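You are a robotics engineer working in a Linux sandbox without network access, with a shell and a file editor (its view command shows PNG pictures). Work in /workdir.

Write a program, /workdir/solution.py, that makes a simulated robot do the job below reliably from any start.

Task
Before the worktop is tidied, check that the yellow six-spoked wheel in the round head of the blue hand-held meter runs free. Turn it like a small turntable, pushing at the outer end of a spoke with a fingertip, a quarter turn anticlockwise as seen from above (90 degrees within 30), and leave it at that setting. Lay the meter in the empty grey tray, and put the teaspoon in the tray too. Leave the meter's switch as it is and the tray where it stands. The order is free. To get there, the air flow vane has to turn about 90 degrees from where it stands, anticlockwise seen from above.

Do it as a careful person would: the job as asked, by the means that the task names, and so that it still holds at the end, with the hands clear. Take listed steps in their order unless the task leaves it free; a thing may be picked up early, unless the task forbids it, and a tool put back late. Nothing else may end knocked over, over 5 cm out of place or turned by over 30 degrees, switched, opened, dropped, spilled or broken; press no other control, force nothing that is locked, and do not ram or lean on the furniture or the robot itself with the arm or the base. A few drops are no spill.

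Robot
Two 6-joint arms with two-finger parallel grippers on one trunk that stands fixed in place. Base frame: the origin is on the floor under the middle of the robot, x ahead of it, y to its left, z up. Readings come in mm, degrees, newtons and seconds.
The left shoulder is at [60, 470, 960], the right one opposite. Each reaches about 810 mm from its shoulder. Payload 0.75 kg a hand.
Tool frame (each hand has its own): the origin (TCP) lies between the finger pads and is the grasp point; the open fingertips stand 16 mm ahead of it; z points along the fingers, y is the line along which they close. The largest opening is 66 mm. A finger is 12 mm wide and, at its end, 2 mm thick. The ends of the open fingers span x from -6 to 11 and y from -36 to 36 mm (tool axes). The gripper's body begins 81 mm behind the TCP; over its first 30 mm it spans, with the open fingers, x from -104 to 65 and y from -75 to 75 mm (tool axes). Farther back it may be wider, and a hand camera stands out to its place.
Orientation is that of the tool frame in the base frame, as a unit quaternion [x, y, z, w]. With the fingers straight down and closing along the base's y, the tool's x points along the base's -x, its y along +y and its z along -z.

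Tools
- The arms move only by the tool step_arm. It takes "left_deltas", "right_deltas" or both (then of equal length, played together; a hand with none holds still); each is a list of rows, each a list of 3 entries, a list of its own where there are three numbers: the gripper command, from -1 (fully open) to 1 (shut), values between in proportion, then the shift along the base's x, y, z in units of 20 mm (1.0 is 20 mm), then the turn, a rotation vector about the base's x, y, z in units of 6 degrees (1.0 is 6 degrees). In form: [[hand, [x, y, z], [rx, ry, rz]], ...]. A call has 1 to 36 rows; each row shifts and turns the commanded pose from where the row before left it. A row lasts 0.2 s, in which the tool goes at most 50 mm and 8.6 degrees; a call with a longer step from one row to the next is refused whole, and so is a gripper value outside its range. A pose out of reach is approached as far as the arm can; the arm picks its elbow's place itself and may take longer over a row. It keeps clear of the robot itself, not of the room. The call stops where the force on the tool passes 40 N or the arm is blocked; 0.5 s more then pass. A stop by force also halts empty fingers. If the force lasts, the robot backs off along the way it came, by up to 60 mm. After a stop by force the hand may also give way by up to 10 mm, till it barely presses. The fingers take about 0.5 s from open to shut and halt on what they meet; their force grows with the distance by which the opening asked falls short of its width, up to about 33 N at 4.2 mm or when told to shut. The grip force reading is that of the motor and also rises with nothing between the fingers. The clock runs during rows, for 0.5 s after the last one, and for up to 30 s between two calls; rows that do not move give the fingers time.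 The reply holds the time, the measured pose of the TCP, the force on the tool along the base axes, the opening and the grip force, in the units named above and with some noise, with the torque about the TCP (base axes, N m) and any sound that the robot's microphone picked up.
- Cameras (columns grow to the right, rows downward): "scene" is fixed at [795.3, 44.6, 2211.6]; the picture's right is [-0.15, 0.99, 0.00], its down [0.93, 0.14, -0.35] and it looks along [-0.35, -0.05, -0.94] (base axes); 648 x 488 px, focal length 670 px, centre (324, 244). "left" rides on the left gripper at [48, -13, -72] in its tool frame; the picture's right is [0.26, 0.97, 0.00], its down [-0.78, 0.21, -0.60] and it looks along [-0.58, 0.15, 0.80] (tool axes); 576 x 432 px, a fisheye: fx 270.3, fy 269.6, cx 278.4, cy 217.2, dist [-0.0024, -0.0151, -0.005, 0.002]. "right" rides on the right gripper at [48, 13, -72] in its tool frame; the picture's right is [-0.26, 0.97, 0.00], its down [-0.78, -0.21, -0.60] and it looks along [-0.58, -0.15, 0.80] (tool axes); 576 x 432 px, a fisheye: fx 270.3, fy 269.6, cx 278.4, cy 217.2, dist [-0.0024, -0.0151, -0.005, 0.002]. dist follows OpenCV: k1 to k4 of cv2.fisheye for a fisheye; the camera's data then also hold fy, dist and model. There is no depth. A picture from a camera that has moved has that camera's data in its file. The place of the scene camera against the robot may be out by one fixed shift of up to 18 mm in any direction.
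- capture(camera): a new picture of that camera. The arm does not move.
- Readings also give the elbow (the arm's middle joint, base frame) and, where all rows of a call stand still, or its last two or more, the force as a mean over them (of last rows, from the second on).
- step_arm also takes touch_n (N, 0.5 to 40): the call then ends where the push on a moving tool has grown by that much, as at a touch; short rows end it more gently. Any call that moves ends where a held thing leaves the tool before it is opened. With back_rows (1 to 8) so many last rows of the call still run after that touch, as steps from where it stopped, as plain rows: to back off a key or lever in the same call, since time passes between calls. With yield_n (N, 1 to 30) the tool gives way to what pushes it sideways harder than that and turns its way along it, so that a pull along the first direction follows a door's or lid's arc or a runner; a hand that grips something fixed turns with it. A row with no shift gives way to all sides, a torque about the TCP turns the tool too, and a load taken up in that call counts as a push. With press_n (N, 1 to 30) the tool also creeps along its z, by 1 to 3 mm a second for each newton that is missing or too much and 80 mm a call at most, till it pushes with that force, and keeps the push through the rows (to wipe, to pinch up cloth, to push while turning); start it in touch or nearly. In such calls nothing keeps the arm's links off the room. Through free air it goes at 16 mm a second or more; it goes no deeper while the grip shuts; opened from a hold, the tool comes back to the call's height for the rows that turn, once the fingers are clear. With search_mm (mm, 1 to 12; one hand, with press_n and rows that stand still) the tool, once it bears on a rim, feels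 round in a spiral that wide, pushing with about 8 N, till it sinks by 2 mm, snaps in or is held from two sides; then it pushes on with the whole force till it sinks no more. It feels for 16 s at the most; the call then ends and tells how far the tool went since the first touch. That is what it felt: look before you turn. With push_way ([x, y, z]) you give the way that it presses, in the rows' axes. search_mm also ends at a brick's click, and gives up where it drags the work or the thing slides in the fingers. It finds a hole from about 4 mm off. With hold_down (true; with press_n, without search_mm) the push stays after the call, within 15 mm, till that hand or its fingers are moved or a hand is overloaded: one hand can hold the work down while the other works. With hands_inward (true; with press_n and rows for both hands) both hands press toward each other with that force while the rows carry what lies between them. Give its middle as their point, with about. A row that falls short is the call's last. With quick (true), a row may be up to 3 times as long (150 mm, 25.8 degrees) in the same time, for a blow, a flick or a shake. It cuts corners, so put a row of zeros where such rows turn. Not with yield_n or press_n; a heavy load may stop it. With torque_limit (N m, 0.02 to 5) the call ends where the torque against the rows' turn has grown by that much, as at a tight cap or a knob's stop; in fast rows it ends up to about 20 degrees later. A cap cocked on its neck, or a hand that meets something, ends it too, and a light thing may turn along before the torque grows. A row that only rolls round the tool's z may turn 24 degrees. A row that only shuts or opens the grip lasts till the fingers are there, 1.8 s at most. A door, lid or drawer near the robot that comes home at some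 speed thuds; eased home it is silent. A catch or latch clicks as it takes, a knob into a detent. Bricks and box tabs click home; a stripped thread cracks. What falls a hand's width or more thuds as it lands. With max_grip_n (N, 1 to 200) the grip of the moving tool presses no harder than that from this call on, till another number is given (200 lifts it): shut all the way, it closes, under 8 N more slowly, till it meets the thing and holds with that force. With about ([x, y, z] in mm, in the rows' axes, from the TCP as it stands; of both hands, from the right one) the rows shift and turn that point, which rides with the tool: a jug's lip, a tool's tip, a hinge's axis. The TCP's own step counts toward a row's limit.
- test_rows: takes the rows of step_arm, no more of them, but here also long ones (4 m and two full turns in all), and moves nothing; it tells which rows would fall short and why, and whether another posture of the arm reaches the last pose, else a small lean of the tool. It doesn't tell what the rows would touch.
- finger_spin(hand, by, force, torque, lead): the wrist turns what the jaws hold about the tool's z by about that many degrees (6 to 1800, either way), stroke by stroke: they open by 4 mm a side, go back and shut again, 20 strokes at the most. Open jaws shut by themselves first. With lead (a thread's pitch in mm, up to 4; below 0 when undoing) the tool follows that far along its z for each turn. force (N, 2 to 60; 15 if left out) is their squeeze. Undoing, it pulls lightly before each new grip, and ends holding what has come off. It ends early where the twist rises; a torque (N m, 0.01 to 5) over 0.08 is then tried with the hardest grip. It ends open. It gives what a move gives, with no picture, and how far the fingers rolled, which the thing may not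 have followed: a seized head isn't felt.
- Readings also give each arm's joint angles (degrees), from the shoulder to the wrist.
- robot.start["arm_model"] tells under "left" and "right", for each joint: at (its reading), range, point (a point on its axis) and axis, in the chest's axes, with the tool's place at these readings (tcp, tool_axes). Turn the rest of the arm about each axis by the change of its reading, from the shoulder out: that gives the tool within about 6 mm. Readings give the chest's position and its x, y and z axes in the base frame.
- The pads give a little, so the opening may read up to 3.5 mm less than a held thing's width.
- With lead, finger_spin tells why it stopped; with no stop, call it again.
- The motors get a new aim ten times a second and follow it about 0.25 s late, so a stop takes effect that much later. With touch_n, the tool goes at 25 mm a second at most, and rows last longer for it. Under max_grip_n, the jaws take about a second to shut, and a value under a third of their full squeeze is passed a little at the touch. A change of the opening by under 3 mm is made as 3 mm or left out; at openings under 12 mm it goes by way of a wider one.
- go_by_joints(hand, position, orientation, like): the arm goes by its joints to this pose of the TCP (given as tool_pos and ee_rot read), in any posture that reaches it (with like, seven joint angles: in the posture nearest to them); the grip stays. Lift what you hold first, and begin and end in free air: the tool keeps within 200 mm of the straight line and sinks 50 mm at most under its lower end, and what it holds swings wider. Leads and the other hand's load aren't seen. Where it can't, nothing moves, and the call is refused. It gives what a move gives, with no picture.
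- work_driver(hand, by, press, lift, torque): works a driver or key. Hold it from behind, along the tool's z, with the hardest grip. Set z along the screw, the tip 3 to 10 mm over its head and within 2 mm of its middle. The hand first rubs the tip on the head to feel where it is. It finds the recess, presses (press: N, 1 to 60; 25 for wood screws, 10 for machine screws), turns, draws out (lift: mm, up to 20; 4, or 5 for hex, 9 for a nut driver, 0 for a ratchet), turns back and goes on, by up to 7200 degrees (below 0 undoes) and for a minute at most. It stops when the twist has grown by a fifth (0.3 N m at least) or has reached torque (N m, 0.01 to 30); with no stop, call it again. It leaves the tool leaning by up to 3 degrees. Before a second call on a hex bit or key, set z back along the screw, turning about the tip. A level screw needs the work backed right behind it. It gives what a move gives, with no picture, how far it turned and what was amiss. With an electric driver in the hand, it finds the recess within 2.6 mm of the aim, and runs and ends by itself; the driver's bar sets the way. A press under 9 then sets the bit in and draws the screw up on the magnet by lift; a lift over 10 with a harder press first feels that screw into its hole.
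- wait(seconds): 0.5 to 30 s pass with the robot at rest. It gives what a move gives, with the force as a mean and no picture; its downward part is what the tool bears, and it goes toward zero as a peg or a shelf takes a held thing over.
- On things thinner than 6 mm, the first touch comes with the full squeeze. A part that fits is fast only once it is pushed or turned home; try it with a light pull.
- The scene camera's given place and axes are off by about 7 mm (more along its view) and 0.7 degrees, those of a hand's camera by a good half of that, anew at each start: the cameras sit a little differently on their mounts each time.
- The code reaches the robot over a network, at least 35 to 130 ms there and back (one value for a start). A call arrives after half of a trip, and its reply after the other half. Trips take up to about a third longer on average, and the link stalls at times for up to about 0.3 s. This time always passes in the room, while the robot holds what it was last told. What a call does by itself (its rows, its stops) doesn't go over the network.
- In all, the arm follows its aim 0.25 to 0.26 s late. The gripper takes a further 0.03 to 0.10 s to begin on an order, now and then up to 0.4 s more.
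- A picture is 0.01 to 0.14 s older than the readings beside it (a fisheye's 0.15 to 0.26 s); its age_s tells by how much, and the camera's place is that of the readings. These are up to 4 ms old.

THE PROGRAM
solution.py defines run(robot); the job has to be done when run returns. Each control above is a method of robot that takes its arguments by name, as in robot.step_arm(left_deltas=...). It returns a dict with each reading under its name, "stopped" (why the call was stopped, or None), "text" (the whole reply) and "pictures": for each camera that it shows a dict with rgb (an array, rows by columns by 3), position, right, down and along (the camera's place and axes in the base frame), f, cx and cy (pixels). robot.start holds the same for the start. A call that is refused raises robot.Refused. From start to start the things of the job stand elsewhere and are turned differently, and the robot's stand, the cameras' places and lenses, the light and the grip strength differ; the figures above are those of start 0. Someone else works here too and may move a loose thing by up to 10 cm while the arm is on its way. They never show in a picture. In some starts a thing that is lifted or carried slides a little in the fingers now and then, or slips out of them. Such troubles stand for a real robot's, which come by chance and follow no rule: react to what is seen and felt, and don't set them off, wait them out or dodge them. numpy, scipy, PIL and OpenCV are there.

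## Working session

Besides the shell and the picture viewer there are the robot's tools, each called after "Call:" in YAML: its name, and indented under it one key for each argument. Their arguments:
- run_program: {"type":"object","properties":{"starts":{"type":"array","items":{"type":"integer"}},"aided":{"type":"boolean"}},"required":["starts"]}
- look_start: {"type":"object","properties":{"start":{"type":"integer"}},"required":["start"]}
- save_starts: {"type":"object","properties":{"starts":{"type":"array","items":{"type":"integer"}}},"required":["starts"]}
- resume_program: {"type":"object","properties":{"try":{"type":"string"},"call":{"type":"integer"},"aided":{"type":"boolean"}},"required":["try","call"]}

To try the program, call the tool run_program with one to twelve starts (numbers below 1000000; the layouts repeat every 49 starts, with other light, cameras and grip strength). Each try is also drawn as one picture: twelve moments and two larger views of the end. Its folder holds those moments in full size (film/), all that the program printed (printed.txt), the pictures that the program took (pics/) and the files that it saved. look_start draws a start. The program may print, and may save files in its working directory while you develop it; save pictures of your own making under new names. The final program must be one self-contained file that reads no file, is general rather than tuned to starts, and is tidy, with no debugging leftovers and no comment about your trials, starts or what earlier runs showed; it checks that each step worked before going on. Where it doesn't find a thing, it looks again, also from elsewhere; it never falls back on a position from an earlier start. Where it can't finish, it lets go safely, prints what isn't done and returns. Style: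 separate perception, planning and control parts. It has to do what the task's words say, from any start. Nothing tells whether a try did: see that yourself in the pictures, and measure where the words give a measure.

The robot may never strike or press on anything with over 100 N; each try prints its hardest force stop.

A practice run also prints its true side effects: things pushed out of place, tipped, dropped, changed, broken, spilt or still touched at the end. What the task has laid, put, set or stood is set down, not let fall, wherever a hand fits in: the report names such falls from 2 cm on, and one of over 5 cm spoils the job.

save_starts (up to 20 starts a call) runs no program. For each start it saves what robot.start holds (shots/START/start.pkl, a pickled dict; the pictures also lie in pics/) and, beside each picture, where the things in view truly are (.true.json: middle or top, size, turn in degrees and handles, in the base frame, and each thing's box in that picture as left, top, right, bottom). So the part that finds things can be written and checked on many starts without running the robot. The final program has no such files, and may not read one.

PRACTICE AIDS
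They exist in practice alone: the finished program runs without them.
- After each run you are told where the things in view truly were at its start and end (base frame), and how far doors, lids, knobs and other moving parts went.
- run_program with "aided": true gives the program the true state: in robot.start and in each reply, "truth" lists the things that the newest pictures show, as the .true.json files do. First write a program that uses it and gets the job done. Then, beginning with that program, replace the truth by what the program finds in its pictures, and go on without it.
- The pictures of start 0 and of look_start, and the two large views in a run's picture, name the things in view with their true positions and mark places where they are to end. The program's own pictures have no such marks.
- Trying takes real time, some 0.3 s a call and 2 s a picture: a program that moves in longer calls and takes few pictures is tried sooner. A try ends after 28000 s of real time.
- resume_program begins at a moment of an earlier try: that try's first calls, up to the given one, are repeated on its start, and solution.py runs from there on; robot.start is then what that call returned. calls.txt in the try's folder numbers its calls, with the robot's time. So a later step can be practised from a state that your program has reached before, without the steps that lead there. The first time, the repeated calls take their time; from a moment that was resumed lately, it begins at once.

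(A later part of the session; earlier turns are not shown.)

Call:
run_program:
  starts: [2,17]
  aided: true

```text
start 2: the program ran to its end; ended at 163 s after 106 calls; force stops 0; side effects: none; picture: runs/011_start2/film.png
truly, at the start (base frame, mm): air flow vane middle [351.0, 248.0, 925.0], turned to -0.0 degrees (shut 0.0, open 360.0); air flow meter middle [408.0, 270.0, 929.0], turned 110.0 degrees; door kit tray top [397.0, 4.0, 918.0], turned 81.0 degrees; teaspoon middle [346.0, -301.0, 922.0], turned 31.0 degrees; door kit tray middle [397.0, 4.0, 935.0], turned 81.0 degrees; air flow meter switch middle [464.0, 290.0, 956.0], turned to -0.0 degrees (shut 0.0, open 50.0); first wood screw middle [600.0, 210.0, 973.0], slid to -0.0 (shut 0.0, open 20.0); oak knob middle [555.0, 310.0, 929.0], turned -90.0 degrees; second wood screw middle [600.0, 110.0, 973.0], slid to -0.0 (shut 0.0, open 20.0); third wood screw middle [600.0, 10.0, 953.0], slid to 20.5 (shut 0.0, open 20.0); first panel cam middle [585.0, -220.0, 933.0], turned to 0.0 degrees (shut 0.0, open 180.0); fixing rail middle [600.0, 110.0, 938.0], turned -90.0 degrees; driver battery release key middle [611.0, 413.0, 951.0], turned to -0.0 degrees (shut 0.0, open 14.0); first standing dowel middle [660.0, -160.0, 946.0], slid to 0.0 (shut 0.0, open 11.0); drawer side panel middle [620.0, -280.0, 924.0], turned -90.0 degrees; second panel cam middle [585.0, -340.0, 933.0], turned to 0.0 degrees (shut 0.0, open 180.0)
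truly, at the end (base frame, mm): air flow vane middle [418.0, -60.0, 929.0], turned to 90.8 degrees (shut 0.0, open 360.0); air flow meter middle [427.0, 1.0, 933.0], turned 171.0 degrees; door kit tray top [397.0, 4.0, 918.0], turned 81.0 degrees; teaspoon middle [362.0, 10.0, 926.0], turned 80.0 degrees; moisture meter switch middle [597.0, -576.0, 956.0], turned to -0.0 degrees (shut 0.0, open 50.0); battery pack middle [608.0, 471.0, 951.0], turned -85.0 degrees; moisture meter middle [637.0, -581.0, 929.0], turned -98.0 degrees; driver battery release key middle [611.0, 413.0, 951.0], turned to -0.0 degrees (shut 0.0, open 14.0)
truly, parts that move: air flow vane turns from 0 (shut) to 360 (open) degrees: -0 at the start, -0 to 90.8 on the way, 90.8 at the end; air flow meter switch turns from 0 (shut) to 50 (open) degrees: -0 at the start, -0 to -0 on the way, -0 at the end; first wood screw slides from 0 (shut) to 20 (open) mm: -0 at the start, -0 to -0 on the way, -0 at the end; second wood screw slides from 0 (shut) to 20 (open) mm: -0 at the start, -0 to -0 on the way, -0 at the end; third wood screw slides from 0 (shut) to 20 (open) mm: 20.5 at the start, 20.5 to 20.5 on the way, 20.5 at the end; first panel cam turns from 0 (shut) to 180 (open) degrees: 0 at the start, 0 to 0 on the way, 0 at the end; driver battery release key turns from 0 (shut) to 14 (open) degrees: -0 at the start, -0 to -0 on the way, -0 at the end; first standing dowel slides from 0 (shut) to 11 (open) mm: 0 at the start, 0 to 0 on the way, 0 at the end
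t 163 calls 106 wheel 90.9

start 17: the program ran to its end; ended at 207 s after 137 calls; force stops 0; side effects: none; picture: runs/011_start17/film.png
truly, at the start (base frame, mm): air flow vane middle [398.0, 278.0, 925.0], turned to -0.0 degrees (shut 0.0, open 360.0); air flow meter middle [387.0, 217.0, 929.0], turned -10.0 degrees; door kit tray top [359.0, 16.0, 918.0], turned -3.0 degrees; teaspoon middle [319.0, -239.0, 922.0], turned -117.0 degrees; air flow meter switch middle [376.0, 158.0, 956.0], turned to -0.0 degrees (shut 0.0, open 50.0); door kit tray middle [359.0, 16.0, 935.0], turned -3.0 degrees; first wood screw middle [600.0, 210.0, 973.0], slid to -0.0 (shut 0.0, open 20.0); oak knob middle [555.0, 310.0, 929.0], turned -90.0 degrees; second wood screw middle [600.0, 110.0, 973.0], slid to -0.0 (shut 0.0, open 20.0); fixing rail middle [600.0, 110.0, 938.0], turned -90.0 degrees; first panel cam middle [585.0, -220.0, 933.0], turned to 0.0 degrees (shut 0.0, open 180.0); driver battery release key middle [611.0, 414.0, 951.0], turned to -0.0 degrees (shut 0.0, open 14.0); first standing dowel middle [660.0, -160.0, 946.0], slid to 0.0 (shut 0.0, open 11.0); second panel cam middle [585.0, -340.0, 933.0], turned to 0.0 degrees (shut 0.0, open 180.0); drawer side panel middle [620.0, -280.0, 924.0], turned -90.0 degrees; battery pack middle [608.0, 471.0, 951.0], turned -85.0 degrees
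truly, at the end (base frame, mm): air flow vane middle [421.0, 36.0, 929.0], turned to 85.5 degrees (shut 0.0, open 360.0); air flow meter middle [360.0, 38.0, 933.0], turned -93.0 degrees; door kit tray top [359.0, 14.0, 918.0], turned -3.0 degrees; teaspoon middle [344.0, -27.0, 926.0], turned -4.0 degrees; moisture meter switch middle [597.0, -575.0, 956.0], turned to -0.0 degrees (shut 0.0, open 50.0); moisture meter middle [638.0, -581.0, 929.0], turned -98.0 degrees; oak knob middle [555.0, 310.0, 929.0], turned -90.0 degrees
truly, parts that move: air flow vane turns from 0 (shut) to 360 (open) degrees: -0 at the start, -0 to 102.7 on the way, 85.5 at the end; air flow meter switch turns from 0 (shut) to 50 (open) degrees: -0 at the start, -0 to -0 on the way, -0 at the end; first wood screw slides from 0 (shut) to 20 (open) mm: -0 at the start, -0 to -0 on the way, -0 at the end; second wood screw slides from 0 (shut) to 20 (open) mm: -0 at the start, -0 to -0 on the way, -0 at the end; first panel cam turns from 0 (shut) to 180 (open) degrees: 0 at the start, 0 to 0 on the way, 0 at the end; driver battery release key turns from 0 (shut) to 14 (open) degrees: -0 at the start, -0 to -0 on the way, -0 at the end; first standing dowel slides from 0 (shut) to 11 (open) mm: 0 at the start, 0 to 0 on the way, 0 at the end; second panel cam turns from 0 (shut) to 180 (open) degrees: 0 at the start, 0 to 0 on the way, 0 at the end
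t 207 calls 137 wheel 85.6
```

```bash
cd /workdir && cut -c1-190 runs/011_start17/trace.txt
```

```text
  0.0 #0 survey
  6.4 #3  search tray 0.64 [336.2  31.4 915. ] y-3 t0.0 
  6.4 #3  search meter 0.78 [369.7 233.4 915. ] y79 t0.0 TRUE [387. 217. 929.] 80 t0 w-0.0
  6.4 #3  search teaspoon 0.88 [ 295.1 -223.9  915. ] y-116 t0.0 TRUE [ 319. -239.  922.] -117 t0
 11.0 #5  measure meter 30 0.81 [40 77 46 24] 0.98 [400.  222.7 913.3] y79 t4.8 spoke 29.9 TRUE [387. 217. 929.] 80 t0 w-0.0
 11.0 #5 survey
 14.4 #7  search tray 0.61 [337.   32.2 915. ] y-4 t0.0 TRUE [359.  16. 935.] -3 t0
 14.4 #7  search meter 0.77 [369.5 233.5 915. ] y79 t0.0 TRUE [387. 217. 929.] 80 t0 w-0.0
 14.4 #7  search teaspoon 0.88 [ 294.3 -224.9  915. ] y-116 t0.0 TRUE [ 319. -239.  922.] -117 t0
 14.4 #7 turn_wheel
 19.2 #9  measure meter 30 0.89 [40 78 45 26] 0.98 [391.1 213.4 916. ] y79 t0.5 spoke 30.0 TRUE [387. 217. 929.] 80 t0 w-0.0
 19.2 #9 plan_stroke Stroke(side='left', finger=1, pitch=np.float64(22.0), start=np.float64(-55.029301709921754), end=np.float64(42.92974423698067))
 22.4 #11  measure meter 30 0.74 [40 75 48 17] 1.00 [381.7 218.7 911.5] y78 t1.6 spoke 29.9 TRUE [387. 217. 929.] 80 t0 w-0.0
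 26.9 #14  measure meter 6 [ 0 71 38 13] 0.98 [383.5 216.4 915.6] y78 t0.1 spoke 29.4 TRUE [387. 217. 929.] 80 t0 w-0.0
 26.9 #14    wheel -0.6 tip r15.9 a-47 z30.6 F[ 1.5 -0.6  6.8]
 28.7 #16  measure meter 3 [ 0 58 24 11] 0.95 [382.8 216.  915. ] y78 t0.1 spoke 29.0 TRUE [387. 217. 929.] 80 t0 w-0.0
 28.7 #16    wheel -0.9 tip r16.6 a-55 z12.6 F[ 3.  -0.1  5.7]
 30.2 #18  measure meter 3 [ 0 37 20 12] 0.91 [382.8 215.9 915.3] y78 t0.1 spoke 28.9 TRUE [387. 217. 929.] 80 t0 w-0.0
 30.2 #18    wheel -1.0 tip r16.8 a-55 z6.1 F[ 1.3 -1.2  6.4]
 31.9 #20  measure meter 3 [ 0 27 23  9] 0.97 [382.6 215.9 915.2] y78 t0.3 spoke 28.7 TRUE [387. 217. 929.] 80 t0 w-0.0
 31.9 #20    wheel -1.2 tip r16.4 a-55 z-0.1 F[ 2.3 -0.3  6.3]
 33.8 #22  measure meter 3 [ 0 24 26  9] 1.00 [382.7 215.1 917.1] y78 t0.2 spoke 39.4 TRUE [387. 218. 929.] 80 t0 w8.5
 33.8 #22    wheel 9.5 tip r16.3 a-41 z-0.8 F[13.1 -4.7 -0.6]
 35.8 #24  measure meter 3 [ 0 19 22  7] 0.92 [383.3 213.4 919.7] y78 t0.8 spoke 54.4 TRUE [386. 218. 929.] 80 t0 w25.7
 35.8 #24    wheel 24.5 tip r17.7 a-24 z-1.5 F[13.4 -5.   0.1]
 37.6 #26  measure meter 3 [ 1 17 22  6] 0.94 [383.  211.6 921.8] y78 t0.9 spoke 12.7 TRUE [386. 218. 929.] 80 t0 w43.7
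 37.6 #26    wheel 42.8 tip r18.6 a-6 z-1.7 F[12.2 -5.9 -0.2]
 39.6 #28  measure meter 3 [ 4 20 23  6] 0.93 [382.2 210.  923.7] y77 t1.4 spoke 22.4 TRUE [386. 218. 929.] 80 t0 w52.9
 39.6 #28    wheel 52.5 tip r17.9 a4 z-2.0 F[0.5 2.3 5.6]
 41.5 #30  measure meter 3 [ 7 19 20  6] 0.91 [382.5 208.8 925.3] y76 t1.8 spoke 37.4 TRUE [386. 217. 929.] 80 t0 w67.2
 41.5 #30    wheel 67.5 tip r18.2 a19 z-2.0 F[-5.8  9.   1.6]
 43.4 #32  measure meter 3 [11 22 20  6] 1.00 [383.5 206.8 925.9] y77 t2.0 spoke 52.4 TRUE [385. 216. 929.] 81 t0 w82.7
 43.4 #32    wheel 82.5 tip r18.2 a34 z-1.9 F[-8.5 10.4 -0.5]
 45.2 #34  measure meter 3 [14 21 22  6] 0.95 [383.3 205.2 926. ] y77 t2.0 spoke 1.4 TRUE [385. 214. 929.] 81 t0 w91.2
 45.2 #34    wheel 91.4 tip r17.9 a43 z-1.8 F[-8.  10.2 -1.7]
 46.9 #36  measure meter 3 [15 28 25  7] 0.94 [383.6 204.9 926.1] y77 t2.0 spoke 10.9 TRUE [385. 214. 929.] 81 t0 w102.1
 46.9 #36    wheel 101.0 tip r16.9 a50 z3.5 F[ 0.2  0.9 -9.5]
 49.0 #38  measure meter 3 [21 68 31  9] 0.98 [383.7 206.6 914.6] y77 t0.4 spoke 12.7 TRUE [385. 214. 929.] 81 t0 w102.6
 49.0 #38    wheel 102.8 tip r16.1 a53 z24.3 F[-0.8  0.1 -8.4]
 56.6 #42  measure meter 30 0.95 [40 78 48 27] 1.00 [386.6 211.9 908.2] y80 t0.7 spoke 12.5 TRUE [385. 214. 929.] 81 t0 w102.6
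 56.6 #42 survey
 60.1 #44  search tray 0.64 [357.2  13.3 915. ] y-3 t0.0 TRUE [359.  16. 935.] -3 t0
 60.1 #44  search meter 0.76 [388.5 211.8 915. ] y81 t0.0 TRUE [385. 214. 929.] 81 t0 w102.6
 60.1 #44  search teaspoon 0.9 [ 314.5 -244.7  915. ] y-116 t0.0 TRUE [ 319. -239.  922.] -117 t0
 60.1 #44 turn_wheel
 65.0 #46  measure meter 30 0.91 [40 78 48 27] 1.00 [388.2 210.6 915. ] y80 t0.1 spoke 12.5 TRUE [385. 214. 929.] 81 t0 w102.6
 65.0 #46 plan_stroke Stroke(side='left', finger=-1, pitch=np.float64(22.0), start=np.float64(-82.46162633113977), end=np.float64(-103.07025576301935))
 71.0 #48  measure meter 30 0.47 [23 70 48 26] 1.00 [386.7 211.8 919. ] y79 t1.0 spoke 12.5 TRUE [385. 214. 929.] 81 t0 w102.6
 75.1 #51  measure meter 6 [33 68 42 21] 0.99 [384.6 211.  914.9] y78 t0.3 spoke 12.4 TRUE [385. 214. 929.] 81 t0 w102.6
 75.1 #51    wheel 102.5 tip r14.3 a-81 z28.9 F[ 14.3 -11.6   1.8]
 76.8 #53  measure meter 3 [35 61 32 16] 0.99 [385.1 211.2 915.1] y78 t0.1 spoke 12.5 TRUE [385. 214. 929.] 81 t0 w102.6
 76.8 #53    wheel 102.5 tip r15.5 a-81 z15.4 F[ 1.2 -2.6  5.5]
 78.3 #55  measure meter 3 [27 48 27 14] 0.97 [385.3 210.9 915.1] y78 t0.0 spoke 12.4 TRUE [385. 214. 929.] 81 t0 w102.6
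 78.3 #55    wheel 102.5 tip r15.3 a-80 z6.5 F[ 1.7 -3.6  6.4]
 80.0 #57  measure meter 3 [20 34 22 13] 0.87 [385.3 210.8 915.3] y78 t0.1 spoke 12.5 TRUE [385. 214. 929.] 81 t0 w102.7
 80.0 #57    wheel 102.6 tip r15.7 a-81 z-0.1 F[ 0.3 -2.5  6.9]
 81.7 #59  measure meter 3 [25 29 21 14] 0.97 [385.7 209.9 916. ] y78 t0.1 spoke 8.6 TRUE [385. 214. 929.] 81 t0 w98.5
 81.7 #59    wheel 98.7 tip r17.3 a-92 z-1.1 F[ 12.9 -11.    1.1]
 83.4 #61  measure meter 3 [24 25 25 16] 0.99 [384.4 208.6 916.8] y78 t0.6 spoke 4.7 TRUE [384. 214. 929.] 82 t0 w95.0
 83.4 #61    wheel 94.7 tip r16.1 a-96 z-1.2 F[ 13.7 -10.9   1.2]
 85.0 #63  measure meter 3 [27 25 23 17] 0.98 [383.8 207.6 916.7] y78 t0.7 spoke 51.9 TRUE [383. 213. 929.] 82 t0 w81.9
 85.0 #63    wheel 82.0 tip r16.6 a-108 z-1.0 F[ 11.8 -11.4   1.1]
 86.6 #65  measure meter 3 [26 36 23 18] 0.98 [383.9 207.8 917.1] y79 t0.6 spoke 55.4 TRUE [383. 213. 929.] 82 t0 w85.5
 86.6 #65    wheel 85.5 tip r15.8 a-106 z3.0 F[-0.1  1.4 -8.1]
 88.7 #67  measure meter 3 [24 64 35 23] 0.98 [384.1 208.3 915.4] y79 t0.1 spoke 55.4 TRUE [383. 213. 929.] 82 t0 w85.5
 88.7 #67    wheel 85.5 tip r15.3 a-106 z22.8 F[-1.2  1.7 -9.1]
 97.0 #71  measure meter 30 0.93 [40 78 48 27] 1.00 [384.5 210.2 908.5] y82 t0.7 spoke 55.5 TRUE [383. 213. 929.] 82 t0 w85.5
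 97.0 #71 survey
100.5 #73  search tray 0.65 [356.   12.1 915. ] y-4 t0.0 TRUE [359.  16. 935.] -3 t0
100.5 #73  search meter 0.76 [385.8 210.6 915. ] y82 t0.0 TRUE [383. 213. 929.] 82 t0 w85.5
100.5 #73  search teaspoon 0.88 [ 314.4 -244.6  915. ] y-117 t0.0 TRUE [ 319. -239.  922.] -117 t0
100.5 #73 stow meter
105.3 #75  measure meter 30 0.91 [40 78 48 27] 1.00 [386.7 209.4 915.3] y81 t0.2 spoke 55.6 TRUE [383. 213. 929.] 82 t0 w85.5
105.3 #75 plan_carry left 0.87 hold [-12.  -0.  23.] y0 p-0 place [358.   34.6 918. ] y-4 t0.0 rel [ 0. 24.  3.] y-0 t0.0
105.3 #75 check_tray left
112.3 #77  measure tray 30 0.51 [15 24 14 15] 0.83 [361.7   3.7 913.2] y-3 t2.2 TRUE [359.  16. 935.] -3 t0
112.3 #77 pick left meter 
115.3 #79  measure meter 30 0.77 [40 53 25 13] 0.98 [383.6 213.7 918.5] y81 t2.3 spoke 55.5 TRUE [383. 213. 929.] 82 t0 w85.5
119.3 #82  measure meter 6 [40 52 25 12] 0.98 [385.8 209.4 915. ] y80 t0.2 spoke -4.5 TRUE [383. 213. 929.] 82 t0 w85.5
120.8 #84  measure meter 6 [40 41 24 10] 0.99 [386.4 209.  915. ] y80 t0.3 spoke -4.6 TRUE [383. 213. 929.] 82 t0 w85.5
126.5 #88  measure meter 12 0.5 [33 38 22  9] 0.99 [385.2 208.8 915.4] y79 t0.2 spoke -4.6 TRUE [383. 213. 929.] 82 t0 w85.5
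126.5 #88 check_hold gap 54.4 hold [-11.    0.4  23.6] y0 p-0.4 thing [385.2 208.8 915.4] y79 t0.2 slack 153
126.5 #88 carry_to left 
128.9 #90  measure meter 12 0.44 [27 10  2  2] 0.36 NONE TRUE [384. 211. 979.] 81 t1 w85.5
128.9 #90 check_hold gap 54.4 hold [-11.    0.4  23.6] y0 p-0.4 thing [386.5 207.1 965.1] y79 t0.5 slack 128
132.7 #92  measure meter 12 0.36 [33 37  9  9] 0.85 [358.8  32.9 967.2] y-3 t1.8 spoke -4.6 TRUE [360.  41. 982.] -2 t3 w85.5
132.7 #92 check_hold gap 54.4 hold [-11.    0.4  23.6] y0 p-0.3 thing [358.8  32.9 967.2] y-3 t1.8 slack 33
132.7 #92  measure tray 6 [ 0  9  5 15] 0.85 [359.3   6.5 913.1] y-4 t1.0 TRUE [359.  16. 935.] -3 t0
132.7 #92 set_down left 
138.9 #96   STOP stopped in row 3 (left hand): the force on the tool changed by as much as was asked; the commanded pose now li F [-6.4 11.8 -7.1] gap 54.4
138.9 #96 touch_down [-0.5  1.   3.8] F[-6.4 11.8 -7.1] slack 56
138.9 #97  measure meter 12 0.35 [33 38 18  9] 0.95 [359.9  32.9 921.8] y-4 t0.4 spoke 55.4 TRUE [360.  41. 933.] -3 t1 w85.5
138.9 #97 check_hold gap 54.4 hold [-11.    0.4  23.6] y0 p-0.3 thing [359.9  32.9 921.8] y-4 t0.4 slack 56
145.9 #101 check_tray left
150.8 #103  measure tray 30 0.42 [16 24 12 14] 0.80 [360.5   5.7 914.1] y-3 t1.7 TRUE [359.  16. 935.] -3 t0
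150.8 #103  measure meter 30 0.94 [40 69 45 22] 0.99 [359.9  35.2 923.5] y-2 t0.8 spoke 55.4 TRUE [360.  40. 933.] -2 t0 w85.5
150.8 #103 survey
155.2 #105  search tray 0.51 [357.1  10.2 915. ] y176 t0.0 TRUE [359.  16. 935.] -3 t0
155.2 #105  search meter 0.81 [359.3  35.9 915. ] y-3 t0.0 TRUE [360.  40. 933.] -2 t0 w85.5
155.2 #105  search teaspoon 0.86 [ 314.7 -245.7  915. ] y-117 t0.0 TRUE [ 319. -239.  922.] -117 t0
155.2 #105 stow teaspoon
159.9 #107  measure teaspoon 30 0.99 [ 321.4 -242.   915. ] y-114 t0.0 TRUE [ 319. -239.  922.] -117 t0
159.9 #107 plan_carry right 1.00 hold [-19.  -0.  16.] y0 p-0 place [355.  -28.4 918. ] y-4 t0.0 rel [ 0. 36.  3.] y180 t0.0
159.9 #107 check_tray right
162.8 #109  measure tray 30 0.37 [19 48 18  6] 0.83 [363.9  20.9 902.6] y179 t5.2 TRUE [359.  16. 935.] -3 t0
162.8 #109  measure meter 30 0.83 [40 63 42 24] 0.98 [348.1  39.6 929.5] y-1 t4.4 spoke 56.1 TRUE [360.  40. 933.] -2 t0 w85.5
162.8 #109 pick right teaspoon 
165.9 #111  measure teaspoon 30 0.93 [ 320.6 -242.7  915. ] y-114 t0.0 TRUE [ 319. -239.  922.] -117 t0
170.0 #114  measure teaspoon 6 0.82 [ 321.2 -241.7  915. ] y-114 t0.0 TRUE [ 319. -239.  922.] -117 t0
174.8 #117   STOP stopped in row 6 (right hand): the force on the tool changed by as much as was asked; the commanded pose now l F [-2.6 -2.6 -1.9] gap 29.9
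174.8 #117 touch_down [ 0.3 -1.4  0.7] F[-2.6 -2.6 -1.9] slack 206
176.9 #119 check_hold gap 5.8 hold [-19.  -0.  16.] y0 p-0.0 thing [ 320.1 -244.7  916. ] y-114 t0.9 slack 206
176.9 #119 carry_to right 
179.0 #121 check_hold gap 5.8 hold [-19.  -0.  16.] y0 p-0.0 thing [ 322.  -243.2  967. ] y-114 t0.6 slack 180
183.6 #123 check_hold gap 5.8 hold [-19.  -0.  16.] y0 p-0.0 thing [346.5 -15.4 961.7] y-1 t2.2 slack 30
183.6 #123  measure tray 6 [ 0  1  0 11] 0.39 NONE TRUE [359.  16. 935.] -3 t0
183.6 #123 carry_to right 
185.0 #125 check_hold gap 5.8 hold [-19.  -0.  16.] y0 p-0.0 thing [346.4 -20.7 964.4] y-1 t0.9 slack 37
185.0 #125  measure tray 6 [ 0 10  0  0] 0.40 NONE TRUE [359.  16. 935.] -3 t0
185.0 #125 set_down right 
190.2 #128   STOP stopped in row 6 (right hand): the force on the tool changed by as much as was asked; the commanded pose now l F [-3.1 -6.4 -1.5] gap 5.8
190.2 #128 touch_down [ 0.2 -0.3  0.7] F[-3.1 -6.4 -1.5] slack 57
190.2 #129 check_hold gap 5.8 hold [-19.  -0.  16.] y0 p-0.0 thing [348.7 -21.7 918.8] y-1 t0.3 slack 57
198.0 #133 check_tray right
202.7 #135  measure tray 30 0.34 [20 48 10 16] 0.88 [362.   13.9 911. ] y179 t4.1 TRUE [359.  14. 935.] -3 t0
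202.7 #135  measure meter 30 0.82 [40 62 40 25] 0.97 [359.8  47.7 923.6] y-1 t3.6 spoke 55.5 TRUE [360.  38. 933.] -3 t0 w85.5
202.7 #135  measure teaspoon 30 0.67 [341.8 -27.3 918. ] y-7 t0.0 TRUE [344. -27. 926.] -4 t18
202.7 #135 survey
207.0 #137  search tray 0.43 [357.3   4.5 915. ] y176 t0.0 TRUE [359.  14. 935.] -3 t0
207.0 #137  search meter 0.8 [360.9  30.4 915. ] y-4 t0.0 TRUE [360.  38. 933.] -3 t0 w85.5
207.0 #137  search teaspoon 0.16 NONE TRUE [344. -27. 926.] -4 t18
```

View /workdir/runs/011_start17/film.png

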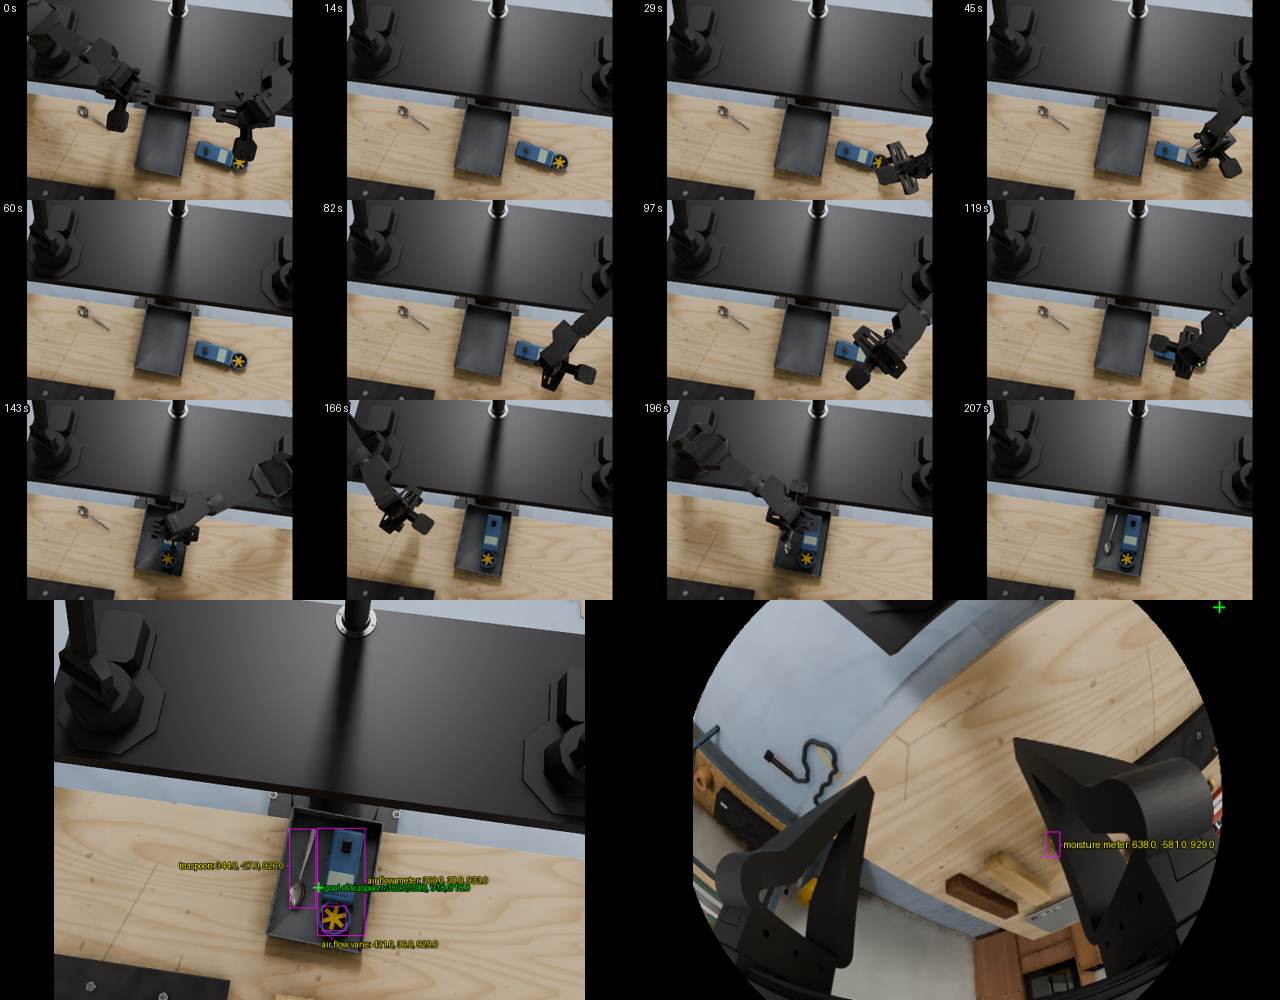

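```bash
cd /workdir && ls && wc -l src/*.py && cat build.py && cat trace.py
```

```text
an1.py
an2.py
build.py
cam.py
core.py
explib.py
geo1.py
geo2.py
geo3.py
kin.py
mont.py
old
p1.py
p2.py
p3.py
p4.py
p5.py
pics
q1.py
q2.py
runs
shots
showlog.py
solution.py
src
start0
summ.py
t1.py
tol.py
trace.py
v1.py
v2.py
v3.py
view
x1.py
x2.py
x3.py
x4.py
  166 src/a_head.py
  293 src/b_view.py
  104 src/c_meter.py
  112 src/d_world.py
  112 src/e_kin.py
  182 src/f_plan.py
  124 src/g_arm.py
  346 src/h_job.py
 1439 total
import sys,glob
parts=sorted(glob.glob('src/[a-y]_*.py'))
s=''.join(open(p).read() for p in parts).rstrip()+'\n'
open('core.py','w').write(s)
for extra in sys.argv[1:]: s+='\n\n'+open(extra).read()
open('solution.py','w').write(s)
# development only
import pickle,traceback,time
np.set_printoptions(precision=1,suppress=True,linewidth=200)
_run=run
def run(robot):
    out=open('trace.txt','w');LOG=[];TR={};st={'t':0,'n':0}
    def P(*a): print('%5.1f #%d'%(st['t'],st['n']),*a,file=out,flush=True)
    class R:
        start=robot.start;Refused=robot.Refused
        def step_arm(s,**k):
            r=robot.step_arm(**k);st['t']=r['time_s'];st['n']+=1
            sd='left' if 'left_deltas' in k else 'right';st['F']=np.array(r[sd+'_contact_force'])
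            if r['stopped']:P('  STOP',r['stopped'][:110],'F',st['F'],'gap',r[sd+'_finger_gap'])
            for l in r['text'].split('\n'):
                if 'sound' in l.lower() or 'heard' in l.lower():P('  SOUND',l)
            return r
        def capture(s,camera):
            r=robot.capture(camera=camera);st['n']+=1
            TR.update({t['name']:t for t in r.get('truth',[]) if 'top' not in t});return r
    g=globals();_m=g['measure'];_s=g['search_for']
    def truth(shape):
        t=TR.get({'meter':'air flow meter','tray':'door kit tray','teaspoon':'teaspoon'}[shape.name])
        return '' if not t else 'TRUE %s %.0f t%s'%(np.array(t['centre']),wrap(t['yaw']+90*(shape is METER)),t['tilt'])+(' w%s'%TR['air flow vane']['now'] if shape is METER and 'air flow vane' in TR else '')
    def d(f): return '%s y%.0f t%.1f'%(f[:3,3],yaw_of(f),tilt_of(f))
    info={}
    for C in (MeterFit,TrayFit):
        def w(C=C,i=C.__init__):
            def init(s,*a): i(s,*a);info['fit']='%s %.2f'%(s.found,s.share)
            C.__init__=init
        w()
    _r=Pattern.refine
    def refine(s,*a):
        r=_r(s,*a);info['lik']=max(info.get('lik',0),round(float(r[1]),2));return r
    Pattern.refine=refine
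    def measure(shape,view,guess,spread,*a):
        info.clear();r=_m(shape,view,guess,spread,*a)
        LOG.append(dict(n=st['n'],shape=shape.name,picture=view.picture,camera=view.camera,free=np.packbits(view.free),guess=guess,spread=spread,args=a,pose=None if r is None else r.pose,spoke=None if r is None else r.spoke))
        P(' measure',shape.name,spread[0],*info.values(),'NONE' if r is None else d(r.pose)+('' if r.spoke is None else ' spoke %.1f'%r.spoke),truth(shape));return r
    def search_for(shape,view,*a):
        info.clear();r=_s(shape,view,*a);P(' search',shape.name,*info.values(),'NONE' if r is None else d(r),truth(shape));return r
    g['measure']=measure;g['search_for']=search_for
    def wrapf(owner,name,show=None):
        f=owner[name] if isinstance(owner,dict) else getattr(owner,name)
        def h(*a,**k):
            if not show:P(name,*[getattr(x,'name',getattr(x,'side','')) for x in a[1:]])
            try:r=f(*a,**k)
            except Trouble as e:
                if not getattr(e,'shown',0):e.shown=1;P('TROUBLE',e)
                raise
            if show:P(name,show(r,*a))
            return r
        owner.__setitem__(name,h) if isinstance(owner,dict) else setattr(owner,name,h)
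    for n in ('survey','turn_wheel','stow','pick','set_down','check_tray','carry_to','search_by_hand'):wrapf(Job,n)
    wrapf(Job,'touch_down',lambda r,s,arm,t:'%s F%s slack %.0f'%(arm.tool[:3,3]-t[:3,3],st['F'],arm.kinematics.slack(arm.tool)))
    wrapf(Job,'check_hold',lambda r,s,arm:'gap %.1f hold %s y%.0f p%.1f thing %s slack %.0f'%(arm.opening,s.held.hold[:3,3],yaw_of(s.held.hold),np.degrees(np.arcsin(-s.held.hold[2,0])),d(arm.tool@inverse(s.held.hold)),arm.kinematics.slack(arm.tool)))
    wrapf(g,'plan_stroke',lambda r,*a:(st.__setitem__('stroke',r),r)[1])
    wrapf(g,'plan_carry',lambda r,w,*a:'%s %.2f hold %s y%.0f p%.0f place %s rel %s'%(r.side,r.score,r.hold[:3,3],yaw_of(r.hold),np.degrees(np.arcsin(-r.hold[2,0])),d(r.place),d(inverse(w.poses[TRAY])@r.place)))
    _i=Job.__init__
    def init(s,r):_i(s,r);st['job']=s
    Job.__init__=init
    _n=Wheel.note
    def note(s,*a):
        _n(s,*a);j=st['job'];k=st.get('stroke');x=''
        if k and j.arms[k.side].opening<30:
            arm=j.arms[k.side];t=apply(inverse(j.world.poses[METER])@arm.tool,k.tip(arm.opening))-HUB
            x='tip r%.1f a%.0f z%.1f F%s'%(np.hypot(*t[:2]),np.degrees(np.arctan2(t[1],t[0])),t[2],st['F'])
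        if x:P('   wheel %.1f'%s.turned,x)
    Wheel.note=note
    try:_run(R())
    except Exception:
        traceback.print_exc();traceback.print_exc(file=out)
    print('t %.0f calls %d wheel %.1f'%(st['t'],st['n'],st['job'].wheel.turned))
    for e in LOG:
        p=dict(e['picture']);p['rgb']=cv2.imencode('.png',np.asarray(p['rgb']))[1];e['picture']=p
    pickle.dump(LOG,open('log.pkl','wb'))
```

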